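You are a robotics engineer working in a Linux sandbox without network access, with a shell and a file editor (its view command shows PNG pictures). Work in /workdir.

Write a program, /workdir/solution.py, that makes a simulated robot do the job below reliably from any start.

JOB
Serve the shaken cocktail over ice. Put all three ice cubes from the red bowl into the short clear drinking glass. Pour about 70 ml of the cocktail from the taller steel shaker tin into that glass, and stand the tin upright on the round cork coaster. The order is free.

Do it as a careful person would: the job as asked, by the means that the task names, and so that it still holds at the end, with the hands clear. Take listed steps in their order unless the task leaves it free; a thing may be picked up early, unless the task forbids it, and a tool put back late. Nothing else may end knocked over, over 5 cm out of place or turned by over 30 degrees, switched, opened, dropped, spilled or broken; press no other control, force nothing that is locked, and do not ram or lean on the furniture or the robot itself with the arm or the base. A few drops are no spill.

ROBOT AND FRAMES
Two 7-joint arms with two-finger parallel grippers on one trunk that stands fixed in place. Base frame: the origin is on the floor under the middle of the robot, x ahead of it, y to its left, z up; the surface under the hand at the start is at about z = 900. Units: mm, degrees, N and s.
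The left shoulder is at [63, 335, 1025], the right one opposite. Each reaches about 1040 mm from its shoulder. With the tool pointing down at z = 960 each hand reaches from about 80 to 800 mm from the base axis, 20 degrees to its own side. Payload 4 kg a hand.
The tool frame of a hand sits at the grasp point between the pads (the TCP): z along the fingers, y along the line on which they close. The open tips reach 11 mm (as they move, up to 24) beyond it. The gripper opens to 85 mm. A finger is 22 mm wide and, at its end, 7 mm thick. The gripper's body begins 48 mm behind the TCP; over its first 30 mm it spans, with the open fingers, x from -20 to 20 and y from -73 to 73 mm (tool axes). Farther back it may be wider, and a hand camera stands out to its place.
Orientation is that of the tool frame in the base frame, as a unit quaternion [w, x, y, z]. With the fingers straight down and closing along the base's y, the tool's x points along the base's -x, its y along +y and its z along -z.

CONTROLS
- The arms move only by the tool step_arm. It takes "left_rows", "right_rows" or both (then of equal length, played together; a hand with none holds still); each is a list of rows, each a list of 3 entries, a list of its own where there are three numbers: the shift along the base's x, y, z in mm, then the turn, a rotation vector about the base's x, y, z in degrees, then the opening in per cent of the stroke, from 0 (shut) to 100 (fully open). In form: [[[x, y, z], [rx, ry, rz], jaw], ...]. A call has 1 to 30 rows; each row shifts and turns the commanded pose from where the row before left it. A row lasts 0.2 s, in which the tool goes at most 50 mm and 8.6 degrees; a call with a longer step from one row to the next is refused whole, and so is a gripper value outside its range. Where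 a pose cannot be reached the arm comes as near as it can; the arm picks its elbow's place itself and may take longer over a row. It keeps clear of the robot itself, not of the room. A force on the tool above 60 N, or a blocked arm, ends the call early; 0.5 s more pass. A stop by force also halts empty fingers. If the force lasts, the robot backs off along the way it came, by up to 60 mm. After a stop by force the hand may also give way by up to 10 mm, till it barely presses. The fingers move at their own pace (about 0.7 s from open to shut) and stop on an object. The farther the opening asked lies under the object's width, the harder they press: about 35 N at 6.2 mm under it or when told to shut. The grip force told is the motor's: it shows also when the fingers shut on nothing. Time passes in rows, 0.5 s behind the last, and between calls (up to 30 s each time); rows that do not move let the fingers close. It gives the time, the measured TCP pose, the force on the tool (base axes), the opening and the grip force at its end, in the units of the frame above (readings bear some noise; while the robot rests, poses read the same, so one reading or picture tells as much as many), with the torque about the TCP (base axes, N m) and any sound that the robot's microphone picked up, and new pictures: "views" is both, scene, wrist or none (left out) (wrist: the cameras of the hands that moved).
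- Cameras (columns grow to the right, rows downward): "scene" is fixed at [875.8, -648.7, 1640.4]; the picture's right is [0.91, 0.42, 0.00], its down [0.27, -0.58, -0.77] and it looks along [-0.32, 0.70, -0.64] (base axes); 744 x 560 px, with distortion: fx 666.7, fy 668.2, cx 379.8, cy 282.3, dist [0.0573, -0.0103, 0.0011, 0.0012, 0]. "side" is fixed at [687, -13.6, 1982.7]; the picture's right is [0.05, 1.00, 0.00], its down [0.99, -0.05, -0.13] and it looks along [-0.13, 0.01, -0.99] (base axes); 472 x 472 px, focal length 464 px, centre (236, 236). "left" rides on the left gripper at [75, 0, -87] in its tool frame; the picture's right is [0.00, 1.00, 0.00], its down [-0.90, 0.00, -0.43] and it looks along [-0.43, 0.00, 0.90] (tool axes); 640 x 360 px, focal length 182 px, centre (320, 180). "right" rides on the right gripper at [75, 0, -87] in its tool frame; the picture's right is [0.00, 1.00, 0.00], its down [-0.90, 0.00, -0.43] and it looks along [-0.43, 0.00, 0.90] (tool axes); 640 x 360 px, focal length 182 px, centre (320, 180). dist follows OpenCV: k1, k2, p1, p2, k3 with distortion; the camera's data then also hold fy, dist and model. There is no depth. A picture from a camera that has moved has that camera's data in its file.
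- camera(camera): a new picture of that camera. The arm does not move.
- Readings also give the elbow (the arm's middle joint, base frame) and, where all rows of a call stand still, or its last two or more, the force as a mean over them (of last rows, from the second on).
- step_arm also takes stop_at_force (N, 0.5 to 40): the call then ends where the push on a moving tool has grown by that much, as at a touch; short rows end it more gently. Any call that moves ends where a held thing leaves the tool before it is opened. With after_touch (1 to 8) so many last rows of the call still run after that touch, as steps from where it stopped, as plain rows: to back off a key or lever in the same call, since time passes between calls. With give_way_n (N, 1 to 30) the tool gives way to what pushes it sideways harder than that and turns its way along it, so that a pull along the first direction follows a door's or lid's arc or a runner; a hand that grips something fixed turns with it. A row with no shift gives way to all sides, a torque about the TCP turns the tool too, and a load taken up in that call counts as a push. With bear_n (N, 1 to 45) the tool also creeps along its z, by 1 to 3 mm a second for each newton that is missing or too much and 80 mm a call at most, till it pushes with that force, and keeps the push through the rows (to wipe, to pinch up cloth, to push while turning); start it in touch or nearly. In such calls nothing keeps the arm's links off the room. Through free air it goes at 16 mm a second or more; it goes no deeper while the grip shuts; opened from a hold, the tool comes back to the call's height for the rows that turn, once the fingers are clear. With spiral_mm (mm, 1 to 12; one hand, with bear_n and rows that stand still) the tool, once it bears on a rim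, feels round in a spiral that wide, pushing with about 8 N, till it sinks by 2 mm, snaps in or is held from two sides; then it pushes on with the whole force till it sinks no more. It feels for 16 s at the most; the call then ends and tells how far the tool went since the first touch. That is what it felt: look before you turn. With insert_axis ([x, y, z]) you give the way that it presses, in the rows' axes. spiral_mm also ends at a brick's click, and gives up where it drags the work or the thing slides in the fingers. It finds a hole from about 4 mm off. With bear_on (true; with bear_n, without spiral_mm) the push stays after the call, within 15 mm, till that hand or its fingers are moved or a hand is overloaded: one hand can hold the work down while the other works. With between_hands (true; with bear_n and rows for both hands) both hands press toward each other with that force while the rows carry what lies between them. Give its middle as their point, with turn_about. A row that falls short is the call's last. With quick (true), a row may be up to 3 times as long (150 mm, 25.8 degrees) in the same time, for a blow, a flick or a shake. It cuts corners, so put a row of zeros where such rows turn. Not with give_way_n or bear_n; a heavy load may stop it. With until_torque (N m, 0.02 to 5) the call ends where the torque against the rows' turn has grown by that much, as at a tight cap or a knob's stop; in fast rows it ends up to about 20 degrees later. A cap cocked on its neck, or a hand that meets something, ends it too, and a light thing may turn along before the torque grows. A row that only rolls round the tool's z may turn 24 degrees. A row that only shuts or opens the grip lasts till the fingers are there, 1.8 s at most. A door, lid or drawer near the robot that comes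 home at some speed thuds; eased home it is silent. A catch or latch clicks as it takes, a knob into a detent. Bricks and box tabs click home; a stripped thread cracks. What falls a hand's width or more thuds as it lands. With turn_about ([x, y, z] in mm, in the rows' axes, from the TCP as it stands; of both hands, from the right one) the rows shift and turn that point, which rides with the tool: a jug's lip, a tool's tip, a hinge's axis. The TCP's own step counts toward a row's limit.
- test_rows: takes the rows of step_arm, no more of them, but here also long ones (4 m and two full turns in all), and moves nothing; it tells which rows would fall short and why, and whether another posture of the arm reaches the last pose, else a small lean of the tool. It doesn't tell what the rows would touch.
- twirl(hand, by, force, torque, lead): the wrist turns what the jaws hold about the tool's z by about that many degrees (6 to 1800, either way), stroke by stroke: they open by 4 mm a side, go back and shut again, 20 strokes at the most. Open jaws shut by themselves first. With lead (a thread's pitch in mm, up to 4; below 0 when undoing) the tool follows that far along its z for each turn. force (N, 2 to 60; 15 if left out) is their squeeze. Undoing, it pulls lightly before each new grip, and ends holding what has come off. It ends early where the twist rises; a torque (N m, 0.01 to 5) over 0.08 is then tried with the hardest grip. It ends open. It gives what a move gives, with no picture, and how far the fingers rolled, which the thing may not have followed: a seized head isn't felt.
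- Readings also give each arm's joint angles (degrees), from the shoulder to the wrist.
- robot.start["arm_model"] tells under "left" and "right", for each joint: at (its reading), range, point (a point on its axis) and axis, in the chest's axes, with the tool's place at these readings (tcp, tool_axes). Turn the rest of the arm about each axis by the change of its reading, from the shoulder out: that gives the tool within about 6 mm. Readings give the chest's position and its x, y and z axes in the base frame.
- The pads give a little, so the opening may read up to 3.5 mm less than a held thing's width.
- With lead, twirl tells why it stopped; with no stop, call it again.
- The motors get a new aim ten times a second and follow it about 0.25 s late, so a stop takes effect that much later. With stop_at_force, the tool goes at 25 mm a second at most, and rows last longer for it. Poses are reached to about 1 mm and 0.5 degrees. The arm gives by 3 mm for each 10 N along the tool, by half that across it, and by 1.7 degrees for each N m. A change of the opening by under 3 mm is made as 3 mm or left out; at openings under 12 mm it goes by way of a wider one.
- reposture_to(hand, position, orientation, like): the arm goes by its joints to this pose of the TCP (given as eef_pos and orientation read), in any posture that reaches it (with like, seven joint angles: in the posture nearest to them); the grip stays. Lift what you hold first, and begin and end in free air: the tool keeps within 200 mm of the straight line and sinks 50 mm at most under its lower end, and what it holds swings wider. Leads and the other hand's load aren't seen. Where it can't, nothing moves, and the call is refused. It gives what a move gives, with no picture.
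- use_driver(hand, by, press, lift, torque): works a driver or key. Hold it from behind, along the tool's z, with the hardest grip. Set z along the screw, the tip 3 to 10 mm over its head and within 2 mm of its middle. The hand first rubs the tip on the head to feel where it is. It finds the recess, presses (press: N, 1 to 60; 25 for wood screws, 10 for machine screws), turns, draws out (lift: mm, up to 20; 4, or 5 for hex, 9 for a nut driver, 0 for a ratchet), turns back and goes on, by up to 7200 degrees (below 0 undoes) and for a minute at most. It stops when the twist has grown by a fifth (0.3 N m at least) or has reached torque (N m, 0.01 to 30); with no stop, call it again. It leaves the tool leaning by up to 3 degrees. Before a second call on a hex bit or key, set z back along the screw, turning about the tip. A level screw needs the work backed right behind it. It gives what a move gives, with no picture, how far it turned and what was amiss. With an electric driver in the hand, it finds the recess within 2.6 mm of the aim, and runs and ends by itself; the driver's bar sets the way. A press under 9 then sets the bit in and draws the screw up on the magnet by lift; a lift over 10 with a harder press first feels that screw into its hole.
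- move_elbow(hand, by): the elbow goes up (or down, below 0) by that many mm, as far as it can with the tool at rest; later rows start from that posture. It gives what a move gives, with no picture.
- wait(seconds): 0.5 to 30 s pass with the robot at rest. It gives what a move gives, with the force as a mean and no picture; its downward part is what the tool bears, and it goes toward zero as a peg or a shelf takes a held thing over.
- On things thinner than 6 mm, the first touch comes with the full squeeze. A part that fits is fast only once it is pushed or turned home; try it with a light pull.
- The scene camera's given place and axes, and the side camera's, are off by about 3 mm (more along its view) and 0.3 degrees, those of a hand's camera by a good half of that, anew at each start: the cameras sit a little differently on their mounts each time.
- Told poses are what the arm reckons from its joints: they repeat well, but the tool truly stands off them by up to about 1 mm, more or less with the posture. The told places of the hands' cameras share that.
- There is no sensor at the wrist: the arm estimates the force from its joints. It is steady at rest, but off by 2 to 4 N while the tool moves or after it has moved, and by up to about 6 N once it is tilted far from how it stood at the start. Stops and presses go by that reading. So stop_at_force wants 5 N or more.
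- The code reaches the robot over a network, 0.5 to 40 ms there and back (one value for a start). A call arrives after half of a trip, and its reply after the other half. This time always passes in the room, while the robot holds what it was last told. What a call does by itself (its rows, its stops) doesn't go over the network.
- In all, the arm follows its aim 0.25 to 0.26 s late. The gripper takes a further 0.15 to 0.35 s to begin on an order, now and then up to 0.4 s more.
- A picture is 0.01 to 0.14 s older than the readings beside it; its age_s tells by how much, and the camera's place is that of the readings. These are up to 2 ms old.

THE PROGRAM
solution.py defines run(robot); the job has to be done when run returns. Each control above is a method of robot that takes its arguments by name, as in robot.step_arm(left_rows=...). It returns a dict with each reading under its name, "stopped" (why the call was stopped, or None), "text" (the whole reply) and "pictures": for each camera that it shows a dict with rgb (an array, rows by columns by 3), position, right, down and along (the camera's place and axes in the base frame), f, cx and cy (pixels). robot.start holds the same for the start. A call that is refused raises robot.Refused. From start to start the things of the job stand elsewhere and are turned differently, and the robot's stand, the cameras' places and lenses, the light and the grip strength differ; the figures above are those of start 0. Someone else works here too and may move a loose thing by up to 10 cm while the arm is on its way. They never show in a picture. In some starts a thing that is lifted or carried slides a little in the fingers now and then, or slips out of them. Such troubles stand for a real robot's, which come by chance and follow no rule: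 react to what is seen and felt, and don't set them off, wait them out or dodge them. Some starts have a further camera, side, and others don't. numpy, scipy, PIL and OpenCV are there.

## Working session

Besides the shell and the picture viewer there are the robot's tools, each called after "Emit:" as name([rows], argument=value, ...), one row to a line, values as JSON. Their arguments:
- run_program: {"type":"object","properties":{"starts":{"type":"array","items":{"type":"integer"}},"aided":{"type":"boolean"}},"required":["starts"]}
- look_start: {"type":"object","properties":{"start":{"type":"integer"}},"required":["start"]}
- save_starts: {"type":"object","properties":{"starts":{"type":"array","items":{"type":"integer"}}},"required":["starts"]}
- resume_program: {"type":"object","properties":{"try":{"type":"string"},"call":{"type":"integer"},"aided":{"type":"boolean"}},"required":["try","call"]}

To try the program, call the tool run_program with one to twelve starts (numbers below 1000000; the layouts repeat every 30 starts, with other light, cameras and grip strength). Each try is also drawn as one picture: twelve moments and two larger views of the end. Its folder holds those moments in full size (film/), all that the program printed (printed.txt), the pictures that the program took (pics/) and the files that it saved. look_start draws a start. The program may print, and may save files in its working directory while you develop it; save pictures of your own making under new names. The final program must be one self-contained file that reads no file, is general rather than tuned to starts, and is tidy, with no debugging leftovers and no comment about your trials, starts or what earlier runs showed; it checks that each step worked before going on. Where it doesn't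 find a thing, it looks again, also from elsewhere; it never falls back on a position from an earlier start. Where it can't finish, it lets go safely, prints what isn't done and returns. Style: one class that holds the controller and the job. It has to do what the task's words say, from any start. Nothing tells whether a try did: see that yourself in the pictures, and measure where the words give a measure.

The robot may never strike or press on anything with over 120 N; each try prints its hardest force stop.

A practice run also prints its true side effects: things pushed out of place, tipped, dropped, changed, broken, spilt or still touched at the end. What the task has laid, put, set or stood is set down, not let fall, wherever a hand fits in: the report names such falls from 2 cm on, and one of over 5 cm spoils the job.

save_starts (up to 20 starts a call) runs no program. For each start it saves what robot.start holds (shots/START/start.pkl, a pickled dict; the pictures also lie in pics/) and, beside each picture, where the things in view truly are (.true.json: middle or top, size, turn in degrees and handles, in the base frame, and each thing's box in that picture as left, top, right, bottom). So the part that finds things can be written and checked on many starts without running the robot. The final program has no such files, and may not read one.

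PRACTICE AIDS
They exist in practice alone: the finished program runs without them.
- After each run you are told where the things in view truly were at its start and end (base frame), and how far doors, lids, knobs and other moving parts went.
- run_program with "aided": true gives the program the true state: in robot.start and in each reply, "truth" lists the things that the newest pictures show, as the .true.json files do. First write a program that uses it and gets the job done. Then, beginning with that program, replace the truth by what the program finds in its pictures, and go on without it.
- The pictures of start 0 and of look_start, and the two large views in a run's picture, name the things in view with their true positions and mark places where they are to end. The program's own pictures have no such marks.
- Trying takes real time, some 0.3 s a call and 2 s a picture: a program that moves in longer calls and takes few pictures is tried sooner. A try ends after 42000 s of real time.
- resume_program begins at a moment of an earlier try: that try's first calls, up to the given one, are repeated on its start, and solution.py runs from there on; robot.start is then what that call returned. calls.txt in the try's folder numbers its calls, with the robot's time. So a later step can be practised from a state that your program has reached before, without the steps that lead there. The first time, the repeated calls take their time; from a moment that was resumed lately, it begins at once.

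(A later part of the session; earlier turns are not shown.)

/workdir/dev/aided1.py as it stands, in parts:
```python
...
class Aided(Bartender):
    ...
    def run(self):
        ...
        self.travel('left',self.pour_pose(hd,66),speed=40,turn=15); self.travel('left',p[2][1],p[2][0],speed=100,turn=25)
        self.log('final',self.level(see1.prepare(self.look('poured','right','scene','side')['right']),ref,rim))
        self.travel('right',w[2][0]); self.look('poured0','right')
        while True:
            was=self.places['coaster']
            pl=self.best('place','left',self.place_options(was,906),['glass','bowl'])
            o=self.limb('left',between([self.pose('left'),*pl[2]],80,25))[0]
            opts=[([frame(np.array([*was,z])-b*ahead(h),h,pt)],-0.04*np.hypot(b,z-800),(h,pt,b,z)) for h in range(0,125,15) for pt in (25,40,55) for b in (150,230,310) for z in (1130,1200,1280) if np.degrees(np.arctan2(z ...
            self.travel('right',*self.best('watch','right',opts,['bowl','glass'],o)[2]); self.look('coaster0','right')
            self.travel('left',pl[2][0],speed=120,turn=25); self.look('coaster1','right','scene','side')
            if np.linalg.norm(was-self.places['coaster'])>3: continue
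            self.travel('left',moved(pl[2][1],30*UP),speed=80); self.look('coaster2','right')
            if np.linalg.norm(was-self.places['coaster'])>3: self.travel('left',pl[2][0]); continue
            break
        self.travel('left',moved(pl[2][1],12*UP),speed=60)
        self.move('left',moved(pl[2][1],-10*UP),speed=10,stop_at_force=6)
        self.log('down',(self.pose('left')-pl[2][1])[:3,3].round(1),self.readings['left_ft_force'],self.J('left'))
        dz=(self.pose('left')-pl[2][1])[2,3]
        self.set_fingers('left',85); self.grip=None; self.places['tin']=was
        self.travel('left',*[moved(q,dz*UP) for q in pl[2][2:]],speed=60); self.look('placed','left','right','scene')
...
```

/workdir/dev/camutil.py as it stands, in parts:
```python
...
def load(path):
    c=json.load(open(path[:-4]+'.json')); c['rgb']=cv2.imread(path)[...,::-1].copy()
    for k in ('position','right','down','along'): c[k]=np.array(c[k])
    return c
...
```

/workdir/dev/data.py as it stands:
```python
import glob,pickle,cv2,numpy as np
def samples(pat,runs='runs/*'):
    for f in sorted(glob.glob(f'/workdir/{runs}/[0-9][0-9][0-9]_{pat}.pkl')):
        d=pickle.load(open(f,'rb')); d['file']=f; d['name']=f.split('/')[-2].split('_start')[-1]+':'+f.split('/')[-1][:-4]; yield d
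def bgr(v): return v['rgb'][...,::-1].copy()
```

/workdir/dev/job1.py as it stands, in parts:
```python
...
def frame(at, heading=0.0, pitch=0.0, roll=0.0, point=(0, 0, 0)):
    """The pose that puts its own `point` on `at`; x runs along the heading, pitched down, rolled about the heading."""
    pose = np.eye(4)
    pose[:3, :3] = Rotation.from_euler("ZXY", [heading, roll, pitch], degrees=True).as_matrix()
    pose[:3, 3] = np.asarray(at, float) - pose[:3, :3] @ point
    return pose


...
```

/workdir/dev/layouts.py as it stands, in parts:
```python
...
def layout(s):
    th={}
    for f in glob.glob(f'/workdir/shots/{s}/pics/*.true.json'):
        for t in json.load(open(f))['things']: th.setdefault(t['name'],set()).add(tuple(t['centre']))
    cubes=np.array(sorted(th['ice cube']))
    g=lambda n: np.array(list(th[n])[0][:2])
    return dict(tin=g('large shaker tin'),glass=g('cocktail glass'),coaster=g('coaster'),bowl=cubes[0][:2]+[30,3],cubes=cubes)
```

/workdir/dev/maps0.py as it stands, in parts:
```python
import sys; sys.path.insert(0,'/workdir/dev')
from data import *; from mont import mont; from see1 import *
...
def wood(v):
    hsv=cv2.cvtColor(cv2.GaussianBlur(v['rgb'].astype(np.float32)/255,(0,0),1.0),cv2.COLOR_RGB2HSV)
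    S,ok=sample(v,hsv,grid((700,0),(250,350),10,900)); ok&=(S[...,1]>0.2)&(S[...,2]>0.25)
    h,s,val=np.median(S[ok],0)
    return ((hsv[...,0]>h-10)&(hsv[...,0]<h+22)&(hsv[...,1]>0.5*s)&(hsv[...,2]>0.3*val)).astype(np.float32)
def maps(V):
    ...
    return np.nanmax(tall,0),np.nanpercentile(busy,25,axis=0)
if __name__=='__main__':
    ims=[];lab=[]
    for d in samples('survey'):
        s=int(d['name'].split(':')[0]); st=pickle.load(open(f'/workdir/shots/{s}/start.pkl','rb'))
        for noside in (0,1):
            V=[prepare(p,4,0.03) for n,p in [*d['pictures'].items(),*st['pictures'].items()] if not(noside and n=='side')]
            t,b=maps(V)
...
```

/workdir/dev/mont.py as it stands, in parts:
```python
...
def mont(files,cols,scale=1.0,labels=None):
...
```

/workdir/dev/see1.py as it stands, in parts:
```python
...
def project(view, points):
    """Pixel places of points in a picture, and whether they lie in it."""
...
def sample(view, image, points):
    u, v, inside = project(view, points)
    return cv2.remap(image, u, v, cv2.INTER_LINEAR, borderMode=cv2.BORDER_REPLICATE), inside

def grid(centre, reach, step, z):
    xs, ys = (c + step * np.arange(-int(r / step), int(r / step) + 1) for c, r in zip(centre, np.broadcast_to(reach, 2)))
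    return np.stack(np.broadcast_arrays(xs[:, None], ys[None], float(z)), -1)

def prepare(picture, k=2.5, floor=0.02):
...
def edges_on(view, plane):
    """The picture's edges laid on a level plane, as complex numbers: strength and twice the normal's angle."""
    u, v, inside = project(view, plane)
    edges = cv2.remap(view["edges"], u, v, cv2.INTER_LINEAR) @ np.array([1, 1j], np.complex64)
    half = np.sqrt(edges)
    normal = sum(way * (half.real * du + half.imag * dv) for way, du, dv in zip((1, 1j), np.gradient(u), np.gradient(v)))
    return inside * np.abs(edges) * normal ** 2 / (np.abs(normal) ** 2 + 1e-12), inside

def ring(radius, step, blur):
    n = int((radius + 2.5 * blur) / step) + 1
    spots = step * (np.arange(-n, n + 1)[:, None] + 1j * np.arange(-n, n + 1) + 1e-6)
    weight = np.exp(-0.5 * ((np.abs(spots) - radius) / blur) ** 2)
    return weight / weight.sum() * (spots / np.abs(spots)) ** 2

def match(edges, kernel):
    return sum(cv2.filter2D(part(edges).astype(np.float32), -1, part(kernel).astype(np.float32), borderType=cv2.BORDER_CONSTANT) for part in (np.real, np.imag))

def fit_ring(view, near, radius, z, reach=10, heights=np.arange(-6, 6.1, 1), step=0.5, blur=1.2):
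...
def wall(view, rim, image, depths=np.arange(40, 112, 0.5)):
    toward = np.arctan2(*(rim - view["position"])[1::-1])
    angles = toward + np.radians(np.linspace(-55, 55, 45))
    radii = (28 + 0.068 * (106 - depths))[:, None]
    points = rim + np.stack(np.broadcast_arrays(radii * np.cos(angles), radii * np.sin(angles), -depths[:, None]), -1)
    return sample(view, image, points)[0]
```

View /workdir/view/a.png

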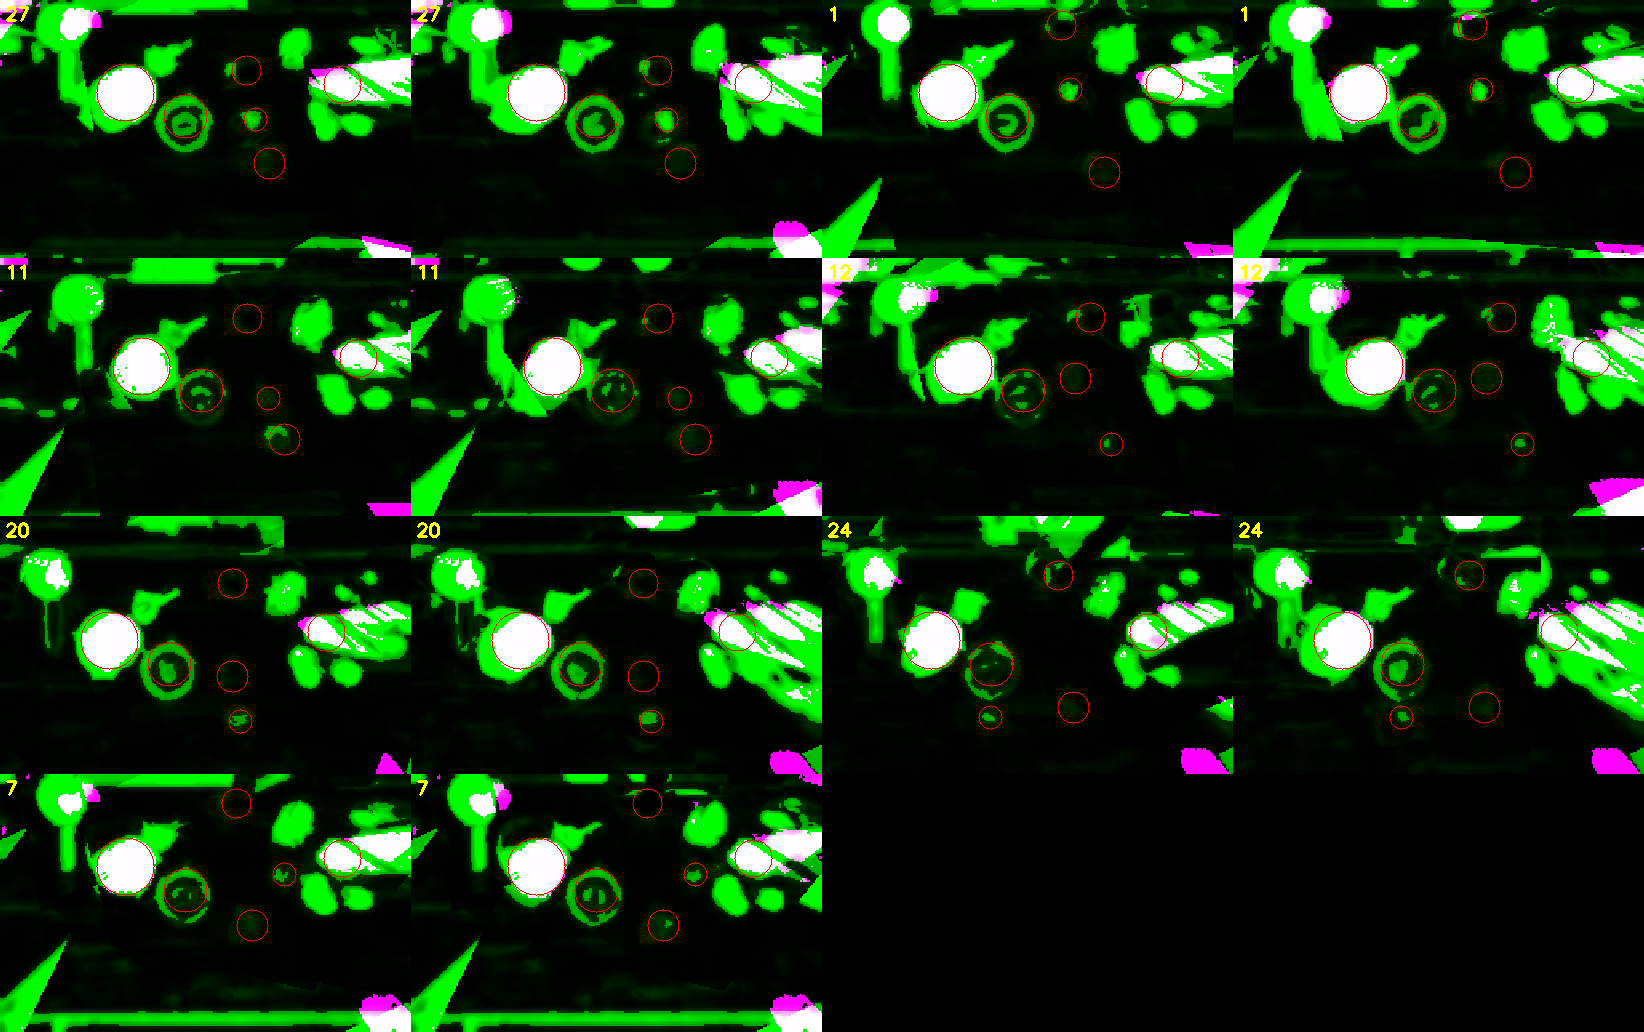

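```bash
cd /workdir && cat > dev/find0.py <<'E'
import sys; sys.path.insert(0,'/workdir/dev')
from data import *; from mont import mont; from see1 import *; from layouts import layout; from maps0 import wood
STEP=2.
def disc(r0,r1,step):
    n=int(r1/step)+1; d=step*np.hypot(*np.mgrid[-n:n+1,-n:n+1]); k=((d>=r0)&(d<=r1)).astype(np.float32); return k/k.sum()
def speckle(v):
    e=v['edges']; return wood(v)*(cv2.GaussianBlur(np.linalg.norm(e,axis=2),(0,0),2)-np.linalg.norm(cv2.GaussianBlur(e,(0,0),2),axis=2))
def per_view(v,name,centre=(620,0),reach=(440,520)):
    G=lambda z:grid(centre,reach,STEP,z)
    R=lambda r,z,b=1.6:match(edges_on(v,G(z))[0],ring(r,STEP,b))
    if name=='tin': return R(46.7,1078)
    if name=='bowl': return R(88,995,3)*1.5
    if name=='glass': return R(36.5,1013.5,2)+0.5*R(27.5,905,2)
    if name=='glass0': return R(36.5,1013.5,2)
    s,ok=sample(v,speckle(v),G(906)); s=s*ok
    if name=='ring': return R(50,905)
    s=np.sqrt(np.maximum(s,0))
    inner=cv2.filter2D(s,-1,disc(0,42,STEP)); spread=np.sqrt(np.maximum(cv2.filter2D(s*s,-1,disc(0,42,STEP))-inner**2,0))
    tex=inner-spread-cv2.filter2D(s,-1,disc(58,72,STEP))*0.7
    return tex if name=='tex' else R(50,905)+2*tex
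if __name__=='__main__':
    k,fl=float(sys.argv[1]),float(sys.argv[2]); names=sys.argv[3:]
    P=grid((620,0),(440,520),STEP,0)[...,:2]; res={n:[] for n in names}
    for s in range(40):
        d=pickle.load(open(f'/workdir/shots/{s}/start.pkl','rb'));L=layout(s)
        V=[prepare(d['pictures'][n],k,fl) for n in ('scene','left','right','side')]
        for n in names:
            M=[np.maximum(cv2.dilate(per_view(v,n),np.ones((4,4))),0) for v in V]; dist=np.linalg.norm(P-L[dict(ring='coaster',tex='coaster',glass0='glass').get(n,n)],axis=2)
            res[n].append([(T[dist<8].max(),T[dist>25].max()) for T in (sum(M),sum(M[:3]))])
    for n in names:
        r=np.array(res[n])
        for j in (0,1):
            ratio=r[:,j,0]/r[:,j,1]; o=np.argsort(ratio)[:5]
            print(n,'noside' if j else 'all','true min/med %.2f %.2f false max %.2f'%(r[:,j,0].min(),np.median(r[:,j,0]),r[:,j,1].max()),[(int(i),round(float(ratio[i]),2)) for i in o],'med',np.median(ratio).round(2))
E
(python3 dev/find0.py 2.5 0.02 tin bowl glass glass0 ring tex coaster > view/r1.txt &  python3 dev/find0.py 4 0.03 tin bowl glass glass0 ring tex coaster > view/r2.txt; wait); cat view/r1.txt; echo; cat view/r2.txt
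```

```text
tin all true min/med 1.77 2.37 false max 1.10 [(3, 1.93), (23, 2.0), (33, 2.09), (24, 2.12), (32, 2.18)] med 2.96
tin noside true min/med 1.16 1.77 false max 0.99 [(3, 1.66), (20, 1.66), (35, 1.69), (19, 1.79), (33, 1.83)] med 2.57
bowl all true min/med 2.58 3.32 false max 1.99 [(19, 1.87), (14, 1.89), (9, 1.93), (35, 1.93), (1, 1.96)] med 2.2
bowl noside true min/med 1.79 2.46 false max 1.58 [(19, 1.84), (14, 1.85), (2, 1.86), (9, 1.86), (39, 1.89)] med 2.08
glass all true min/med 1.47 2.30 false max 1.42 [(20, 1.29), (30, 1.47), (26, 1.5), (19, 1.71), (12, 1.74)] med 2.12
glass noside true min/med 0.95 1.60 false max 1.05 [(20, 1.08), (30, 1.09), (19, 1.14), (12, 1.21), (8, 1.28)] med 1.95
glass0 all true min/med 0.95 1.57 false max 1.06 [(20, 1.16), (12, 1.26), (30, 1.28), (19, 1.42), (14, 1.42)] med 1.89
glass0 noside true min/med 0.61 1.14 false max 0.98 [(12, 0.83), (20, 0.92), (30, 0.94), (19, 0.95), (18, 1.01)] med 1.63
ring all true min/med 0.96 1.43 false max 1.74 [(26, 0.63), (1, 0.82), (23, 0.87), (3, 0.91), (22, 0.91)] med 1.08
ring noside true min/med 0.71 0.99 false max 1.24 [(26, 0.69), (21, 0.79), (18, 0.81), (15, 0.82), (23, 0.83)] med 1.01
tex all true min/med 0.00 0.72 false max 1.09 [(38, 0.0), (8, 0.35), (14, 0.73), (18, 0.91), (9, 0.93)] med 1.16
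tex noside true min/med 0.00 0.48 false max 0.83 [(38, 0.0), (8, 0.38), (9, 0.43), (14, 0.6), (12, 0.64)] med 1.12
coaster all true min/med 0.39 2.70 false max 2.51 [(38, 0.28), (8, 0.87), (26, 0.96), (18, 1.16), (14, 1.23)] med 1.53
coaster noside true min/med 0.09 1.83 false max 1.97 [(38, 0.07), (8, 0.68), (26, 0.85), (18, 0.89), (15, 0.89)] med 1.42

tin all true min/med 1.34 1.80 false max 0.87 [(3, 1.87), (24, 1.92), (19, 2.01), (23, 2.04), (33, 2.07)] med 2.92
tin noside true min/med 0.91 1.38 false max 0.79 [(20, 1.56), (3, 1.61), (35, 1.62), (19, 1.63), (24, 1.72)] med 2.53
bowl all true min/med 2.15 2.72 false max 1.53 [(14, 1.94), (35, 1.94), (9, 1.98), (33, 2.02), (19, 2.06)] med 2.29
bowl noside true min/med 1.52 2.00 false max 1.24 [(19, 1.83), (14, 1.86), (35, 1.88), (9, 1.91), (33, 1.92)] med 2.15
glass all true min/med 1.09 1.74 false max 1.18 [(20, 1.13), (26, 1.28), (30, 1.39), (19, 1.48), (12, 1.56)] med 2.12
glass noside true min/med 0.73 1.18 false max 0.92 [(20, 0.99), (30, 1.02), (19, 1.07), (12, 1.09), (8, 1.12)] med 1.76
glass0 all true min/med 0.70 1.16 false max 0.90 [(20, 1.0), (12, 1.08), (30, 1.18), (14, 1.25), (26, 1.25)] med 1.74
glass0 noside true min/med 0.46 0.82 false max 0.84 [(12, 0.74), (18, 0.82), (20, 0.85), (30, 0.86), (14, 0.91)] med 1.42
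ring all true min/med 0.74 1.17 false max 1.45 [(26, 0.59), (1, 0.78), (23, 0.83), (22, 0.91), (6, 0.92)] med 1.08
ring noside true min/med 0.55 0.80 false max 1.08 [(26, 0.65), (23, 0.76), (21, 0.8), (30, 0.8), (18, 0.82)] med 0.98
tex all true min/med 0.00 0.55 false max 0.88 [(38, 0.0), (8, 0.38), (14, 0.81), (18, 0.97), (9, 1.02)] med 1.16
tex noside true min/med 0.00 0.37 false max 0.66 [(38, 0.0), (9, 0.39), (8, 0.4), (12, 0.61), (14, 0.67)] med 1.11
coaster all true min/med 0.38 2.12 false max 2.06 [(38, 0.37), (8, 0.97), (26, 1.07), (18, 1.3), (14, 1.32)] med 1.66
coaster noside true min/med 0.12 1.45 false max 1.64 [(38, 0.12), (8, 0.74), (26, 0.96), (15, 1.02), (18, 1.03)] med 1.5
```

```bash
cd /workdir && python3 - <<'E'
import sys; sys.path.insert(0,'dev')
from find0 import *
ims=[];lab=[]
for s in (38,8,26,14):
    d=pickle.load(open(f'/workdir/shots/{s}/start.pkl','rb'));L=layout(s)
    V=[prepare(d['pictures'][n]) for n in ('scene','left','right','side')]
    P=grid((620,0),(440,520),STEP,0)[...,:2];T=sum(np.maximum(cv2.dilate(per_view(v,'coaster'),np.ones((4,4))),0) for v in V[:3]);T[np.linalg.norm(P-L['coaster'],axis=2)<25]=0
    f=P[np.unravel_index(T.argmax(),T.shape)]; print(s,f,f-L['bowl'])
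    for v in V:
        G=grid(L['coaster'],90,1,906); ims.append(sample(v,v['rgb'],G)[0][...,::-1]); lab.append(s)
    for v in (V[0],V[3]):
        ims.append(cv2.cvtColor(np.clip(sample(v,speckle(v),G)[0]*700,0,255).astype(np.uint8),cv2.COLOR_GRAY2BGR)); lab.append('')
    ims.append(sample(V[0],V[0]['rgb'],grid(f,90,1,906))[0][...,::-1]);lab.append('false')
cv2.imwrite('view/a.png',mont(ims,7,1.1,lab))
E
```

```text
38 [966. 110.] [338. 407.]
8 [830.  68.] [202. 365.]
26 [728. -16.] [100. 181.]
14 [736. 314.] [208. 511.]
```

View /workdir/view/a.png

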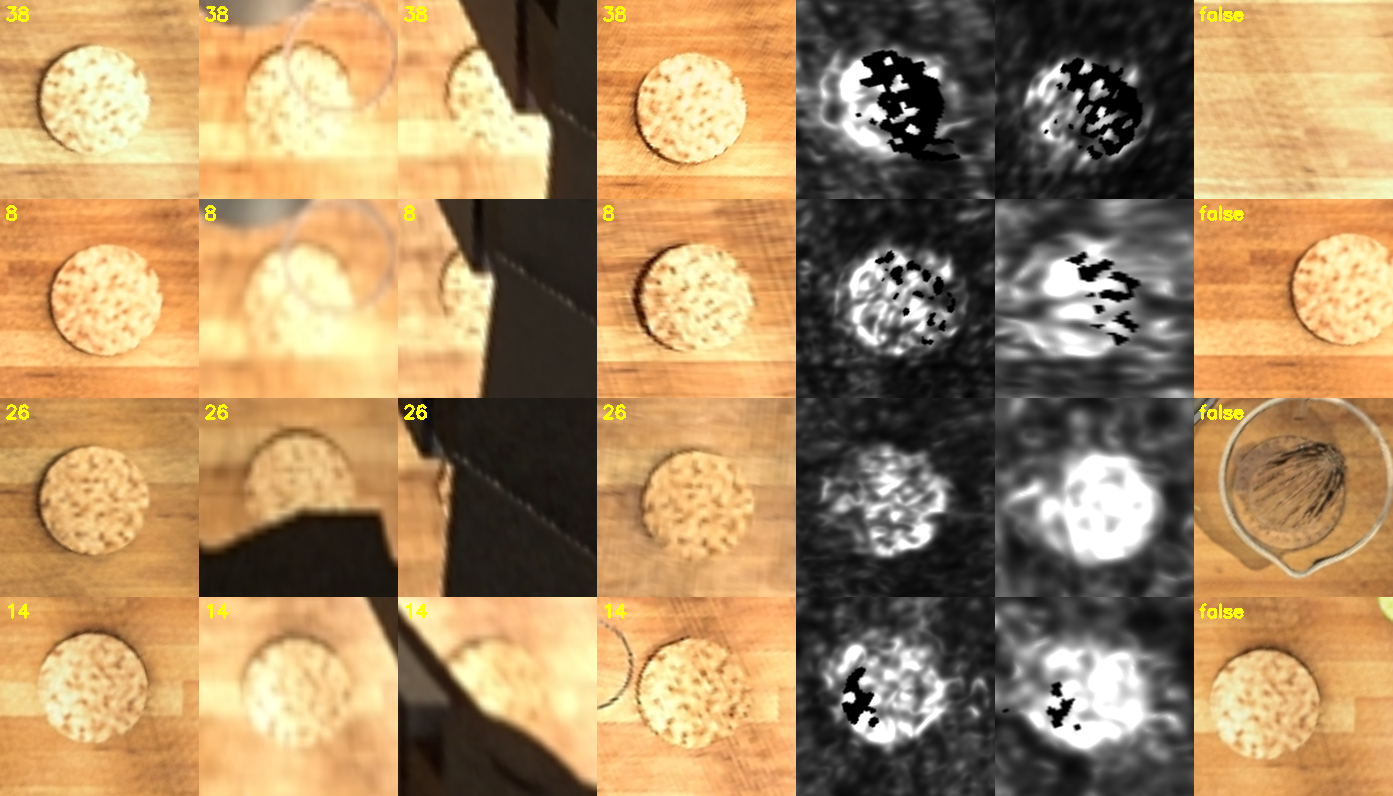

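```bash
cd /workdir && python3 - <<'E'
s=open('dev/maps0.py').read()
s=s.replace("return ((hsv[...,0]>h-10)&(hsv[...,0]<h+22)&(hsv[...,1]>0.5*s)&(hsv[...,2]>0.3*val)).astype(np.float32)",
"H,S,V=hsv.transpose(2,0,1); glare=np.clip((V-0.85)/0.1,0,1)\n    return ((H>h-10)&(H<h+22+12*glare)&(S>(0.5-0.3*glare)*s)&(V>0.3*val)).astype(np.float32)")
open('dev/maps0.py','w').write(s)
s=open('dev/find0.py').read()
s=s.replace("    return tex if name=='tex' else R(50,905)+2*tex","""    L=sample(v,v['tones'][...,0],G(906))[0]; lum=np.minimum(cv2.filter2D(L,-1,disc(0,42,STEP))-cv2.filter2D(L,-1,disc(58,72,STEP)),0.05)
    r=R(50,905,2)
    return {'tex':tex,'coaster':r+2*tex+2*lum,'c2':np.sqrt(np.maximum(r,0)*np.maximum(tex+lum,0)),'c3':np.sqrt(np.maximum(r+lum,0)*np.maximum(inner-spread-0.15,0))}[name]""")
s=s.replace("dict(ring='coaster',","dict(c2='coaster',c3='coaster',ring='coaster',").replace("cv2.dilate(per_view(v,n),np.ones((4,4)))","cv2.dilate(per_view(v,n),cv2.getStructuringElement(2,(11,11) if v['f']>300 else (5,5)))").replace("T[dist>25]","T[dist>35]")
open('dev/find0.py','w').write(s)
E
(python3 dev/find0.py 2.5 0.02 tex coaster c2 c3 > view/r1.txt &  python3 dev/find0.py 2.5 0.02 tin bowl glass > view/r2.txt; wait); cat view/r1.txt view/r2.txt
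```

```text
tex all true min/med 0.47 0.75 false max 0.85 [(8, 0.69), (38, 0.78), (18, 0.83), (30, 1.03), (12, 1.05)] med 1.34
tex noside true min/med 0.22 0.50 false max 0.61 [(8, 0.53), (18, 0.63), (12, 0.65), (15, 0.68), (38, 0.69)] med 1.29
coaster all true min/med 2.04 3.05 false max 2.53 [(18, 1.19), (10, 1.33), (38, 1.36), (30, 1.39), (12, 1.41)] med 1.74
coaster noside true min/med 1.06 2.04 false max 2.05 [(18, 0.86), (15, 0.96), (12, 0.96), (30, 1.05), (0, 1.07)] med 1.5
c2 all true min/med 0.71 1.06 false max 0.89 [(18, 1.24), (10, 1.28), (26, 1.39), (30, 1.44), (21, 1.45)] med 1.86
c2 noside true min/med 0.36 0.71 false max 0.72 [(18, 0.89), (15, 0.96), (30, 1.03), (12, 1.03), (0, 1.04)] med 1.52
c3 all true min/med 0.74 1.08 false max 1.03 [(26, 1.03), (18, 1.18), (10, 1.18), (21, 1.25), (0, 1.27)] med 1.65
c3 noside true min/med 0.37 0.75 false max 0.80 [(15, 0.74), (18, 0.79), (0, 0.79), (26, 0.83), (30, 0.9)] med 1.39
tin all true min/med 1.79 2.42 false max 1.23 [(3, 1.84), (33, 1.88), (23, 1.95), (19, 1.98), (32, 1.99)] med 2.82
tin noside true min/med 1.16 1.87 false max 1.06 [(20, 1.56), (3, 1.6), (19, 1.65), (33, 1.66), (35, 1.68)] med 2.39
bowl all true min/med 2.60 3.37 false max 1.71 [(9, 2.08), (17, 2.13), (19, 2.14), (35, 2.21), (14, 2.27)] med 2.7
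bowl noside true min/med 1.81 2.50 false max 1.32 [(17, 2.0), (9, 2.01), (35, 2.1), (24, 2.14), (12, 2.19)] med 2.64
glass all true min/med 1.50 2.35 false max 1.51 [(20, 1.22), (26, 1.41), (30, 1.44), (19, 1.52), (12, 1.59)] med 2.13
glass noside true min/med 0.97 1.62 false max 1.05 [(20, 1.09), (30, 1.09), (19, 1.12), (12, 1.21), (8, 1.31)] med 1.9
```

```bash
cd /workdir && cat > dev/close0.py <<'E'
import sys; sys.path.insert(0,'/workdir/dev')
from find0 import *
def ev(v,name,centre,reach,step,floor=900):
    G=lambda z:grid(centre,reach,step,floor+z)
    R=lambda r,z,b:match(edges_on(v,G(z))[0],ring(r,step,b))
    if name=='tin': return R(46.7,178,1.6)
    if name=='bowl': return R(88,95,3)*1.5
    if name=='glass': return R(36.5,113.5,2)+0.5*R(27.5,5,2)
    s,ok=sample(v,speckle(v),G(6)); s=np.sqrt(np.maximum(s*ok,0)); f=lambda a,r0,r1:cv2.filter2D(a,-1,disc(r0,r1,step))
    inner=f(s,0,42); tex=inner-np.sqrt(np.maximum(f(s*s,0,42)-inner**2,0))-0.7*f(s,58,72)
    L=sample(v,v['tones'][...,0],G(6))[0]
    return 2*np.sqrt(np.maximum(R(50,5,2),0)*np.maximum(tex+np.minimum(f(L,0,42)-f(L,58,72),0.05),0))
if __name__=='__main__':
  for tag,cam,name,fl in (('survey','left','tin',900),('tin0','left','tin',900),('tin1','left','tin',900),('placed','left','tin',906),('survey','right','glass',900),('glass0','right','glass',900),('glass1','right','glass',900),('glass2','right','glass',900),('poured','right','glass',900),('drop0','right','glass',900),('drop1','right','glass',900),('dropped','right','glass',900),('survey','right','coaster',900),('survey','left','coaster',900),('coaster0','right','coaster',900),('coaster1','right','coaster',900),('coaster1','scene','coaster',900),('coaster2','right','coaster',900),('placed','left','coaster',900),('survey','right','bowl',900),('bowl0','right','bowl',900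),('bowl1','right','bowl',900)):
    out=[];seen=set()
    for d in samples(tag):
        s=d['name'].split(':')[0]
        if s in seen: continue
        seen.add(s); v=prepare(d['pictures'][cam]); c=d['places'][name]
        M=ev(v,name,c,220,1,fl)[90:-90,90:-90]; P=grid(c,130,1,0)[...,:2]; dist=np.linalg.norm(P-c,axis=2)
        i=np.unravel_index(np.where(dist<16,M,-1).argmax(),M.shape); e=P[i]-c
        out.append(f'{100*M[i]:3.0f}/{100*M[dist>35].max():2.0f}({e[0]:+.0f},{e[1]:+.0f})')
    print(f'{tag:8s} {cam:5s} {name:7s}',' '.join(out))
E
python3 dev/close0.py
```

```text
survey   left  tin      65/21(-2,+0)   1/16(+12,+0)  24/19(-1,+0)  45/30(-1,+0)  31/26(+1,-4)  20/16(+1,+1)   1/16(-5,+15)
tin0     left  tin      64/21(-2,+0)  63/37(-1,-1)  53/25(-1,+0)  63/18(-1,+0)  57/21(-1,-3)  51/16(+0,+1)  52/30(+2,+0)
tin1     left  tin      63/16(-1,-1)  54/19(-2,-2)  49/16(-1,+1)  65/20(-1,+0)  60/18(-1,-3)  58/18(-1,+1)  53/18(+2,+0)
placed   left  tin      67/21(-1,+0)  73/20(+0,+0)  66/24(+0,+0)  64/17(+0,-3)  63/20(+0,+1)  63/16(+2,-1)
survey   right glass    87/37(+2,-1)  96/34(-2,-3)  44/37(-5,-7)  39/17(+1,+4)  67/21(+5,+3)  67/23(+10,+2)  88/32(-3,-1)
glass0   right glass    95/39(+0,+3)  89/34(-2,+5)  76/28(+1,+4)  59/22(+3,+2)  82/28(+2,+2)  74/36(+3,+4)  85/34(-2,+4)
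glass1   right glass    99/28(+1,-3)  95/33(+0,-2)  80/20(+0,-2)  74/27(+2,+2)  94/25(-2,-5)  88/37(+3,+2)  89/30(-3,+4)
glass2   right glass    97/33(+1,-4)  97/34(-1,+6)  81/26(+0,-2)  70/25(+2,+3)  94/28(-2,-4)  90/38(+3,+2)  91/33(-3,+4)
poured   right glass    79/31(+1,+0)  79/31(+1,-1)  62/24(-1,-1)  48/23(+0,+3)  62/29(+1,+2)  64/38(+2,+1)  64/34(-3,+1)
drop0    right glass    78/35(+0,-3)  40/28(+1,+1)  44/35(+3,+1)  56/29(+3,+0)  71/32(-1,+1)
drop1    right glass    49/34(+0,-1)  34/22(-7,+0)  44/32(-6,+4)  49/25(-2,+4)  43/33(+1,+2)
dropped  right glass    56/42(+1,-1)  44/33(+1,-2)  54/24(-2,+2)  55/29(+1,-1)  47/30(-1,+2)
survey   right coaster  76/33(-2,-3)  51/19(+0,+4)  40/24(-1,-3)  65/17(-1,-2)  61/31(-1,-1)  68/19(+3,+5)  77/24(+0,+2)
survey   left  coaster  46/29(-7,-5)  53/23(+1,+0)  49/27(+0,+2)  74/43(+0,+0)  54/22(+4,-6)  60/21(+3,+1)  72/29(+4,+0)
coaster0 right coaster  83/38(+1,+0)  76/27(-1,+3)  65/31(+1,-1)  64/22(+2,+2)  78/22(+0,-1)  70/29(+2,+4)  81/23(+0,+2)
coaster1 right coaster  84/36(+1,+0)  73/24(+0,+3)  78/25(+1,+2)  77/22(+0,-1)  75/30(+2,+4)  82/25(+0,+2)
coaster1 scene coaster  72/28(+7,+3)  84/35(-1,+2)  72/22(+4,-1)  84/28(+1,+5)  35/33(-4,+11)  76/21(-1,-5)
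coaster2 right coaster  10/43(+7,-8)  42/27(-1,-3)   0/29(-15,-5)  13/30(-9,+2)  11/29(-4,-5)   0/32(-15,-5)
placed   left  coaster   0/35(-15,-5)   0/39(-15,-5)   0/41(-15,-5)   0/35(-15,-5)  13/37(-9,+13)   8/39(-10,+12)
survey   right bowl     87/36(-6,-1)  88/32(-6,+1)  98/33(-3,-7) 102/32(-3,-7)  98/29(+7,+0)  91/28(+8,+0)  86/41(-4,+2)
bowl0    right bowl     45/14(-6,-7)  44/16(-6,-5)  38/15(-8,-6)  44/15(-5,-6)  41/17(-4,-7)  44/16(-2,-3)
bowl1    right bowl     55/27(-6,-6)  54/27(-8,-1)  49/22(-10,-2)  55/25(-7,-4)  52/22(-6,-2)  56/26(-5,-1)
```

```bash
cd /workdir && cat > dev/hand0.py <<'E'
import sys,time; sys.path.insert(0,'/workdir/dev')
from data import *; from see1 import *; from job1 import frame,TOOL_AXES,Rotation
def pose(r,h):
    w,x,y,z=r[h+'_orientation']; P=np.eye(4); P[:3,:3]=Rotation.from_quat([x,y,z,w]).as_matrix()@TOOL_AXES; P[:3,3]=r[h+'_eef_pos']; return P
NOM=frame((-7,0,100),pitch=20)
def inhand(v,hand):
    tin=hand@np.linalg.inv(NOM); a=np.linspace(0,2*np.pi,49)
    best=np.zeros(4)
    for blur,spans in ((6,[(12,1.5),(3,1.5),(20,1),(14,2)]),(2,[(2,0.5),(1.5,0.5),(2,0.25),(2,0.5)])):
        E=cv2.GaussianBlur(v['edges'],(0,0),blur)
        C=np.stack(np.meshgrid(*[b+np.arange(-r,r+1e-6,s) for b,(r,s) in zip(best,spans)],indexing='ij'),-1).reshape(-1,4)
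        t=np.radians(C[:,3:]); x,y,z=46.7*np.cos(a),46.7*np.sin(a),78.
        P=np.stack([C[:,:1]+x*np.cos(t)+z*np.sin(t),C[:,1:2]+y+0*t,100+C[:,2:3]-x*np.sin(t)+z*np.cos(t)],-1)@tin[:3,:3].T+tin[:3,3]
        u,w,ok=project(v,P); T=np.diff(u)+1j*np.diff(w); e=E[np.clip(w[:,1:].round(),0,359).astype(int),np.clip(u[:,1:].round(),0,639).astype(int)]@np.array([1,1j])
        S=-(ok[:,1:]*e*np.conj(T/np.abs(T))**2).real.mean(1); best=C[S.argmax()]
    return best,S.max()
if __name__=='__main__':
  for tag in ('tin3','lifted'):
    for d in samples(tag):
        v=prepare(d['pictures']['left']); H=pose(d['readings'],'left'); t=time.time(); b,s=inhand(v,H)
        tr=[x for x in d['truth'] if x['name']=='large shaker tin'][0]; rel=np.linalg.inv(H@np.linalg.inv(NOM))@[*tr['centre'],1]
        print(d['name'],b,round(s,2),'true',(rel[:3]-[0,0,89]).round(1),tr['tilt'],round(time.time()-t,1))
E
python3 dev/hand0.py; python3 - <<'E'
import sys; sys.path.insert(0,'/workdir/dev')
from data import *; from see1 import *; from mont import mont
ims=[];lab=[]
for r in sorted(glob.glob('/workdir/runs/01[01]*')):
    r=r[9:]; g=next(samples('glass3',r)); ref=prepare(g['pictures']['right']); rim=fit_ring(ref,g['places']['glass'],36.5,1013.5,heights=[0],blur=2)[1]
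    L=list(samples('level',r)); row=[]
    for d in [g,L[-3],L[-1],next(samples('poured',r))]:
        v=prepare(d['pictures']['right']); D=np.arange(55,112,0.5)
        W=wall(v,rim,v['rgb'],D)[...,::-1]; T=wall(v,rim,v['tones'],D)
        hue=np.clip((T[...,2]/np.maximum(T[...,1],0.5))*300+50,0,255).astype(np.uint8)
        ims.append(cv2.resize(np.hstack([W,cv2.cvtColor(hue,cv2.COLOR_GRAY2BGR)]),(200,228),interpolation=cv2.INTER_NEAREST)); lab.append(d['name'][:6])
cv2.imwrite('/workdir/view/a.png',mont(ims,8,1,lab))
E
```

```text
27:005_tin3 [-1.5  0.5  0.5 -0.5] 0.59 true [-0.1  0.1 -0.2] 0 0.5
1:005_tin3 [ 0.    0.   -2.25 -0.5 ] 0.67 true [-0.6  0.1 -0.2] 0 0.3
11:005_tin3 [ 1.    0.5   0.25 -0.5 ] 0.5 true [ 0.4 -0.4  0. ] 0 0.3
12:005_tin3 [ 1.  -0.5 -1.5 -0.5] 0.65 true [ 0.3 -0.3 -0.7] 0 0.3
20:005_tin3 [-2.  -1.5  0.5  0. ] 0.5 true [ 0.1 -0.3 -0.5] 0 0.3
24:005_tin3 [ 2.    2.5  -0.75 -0.5 ] 0.52 true [ 0.4  0.2 -0.9] 0 0.3
7:005_tin3 [ 2.   -1.5  -1.25 -0.5 ] 0.52 true [-0.3 -0.2 -1. ] 0 0.3
27:006_lifted [ 0.   -0.5   0.25 -0.5 ] 0.61 true [ 0.5 -0.6  0.1] 0 0.3
1:006_lifted [ 1.5  0.  -0.5  1. ] 0.68 true [0.8 0.6 1.9] 1 0.3
11:006_lifted [ 1.    0.5   0.25 -0.5 ] 0.52 true [ 0.4 -0.2  0.4] 0 0.3
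12:006_lifted [ 1.5 -0.5 -1.  -0.5] 0.67 true [ 0.5 -0.4  0.2] 0 0.3
20:006_lifted [0. 2. 0. 0.] 0.43 true [ 0.7  1.9 -0.9] 1 0.3
24:006_lifted [ 4.   2.5  0.  -0.5] 0.52 true [1.2 0.2 0.2] 0 0.3
7:006_lifted [ 2.   -1.   -0.75  0.  ] 0.54 true [-0.3  0.7 -0.3] 0 0.4
```

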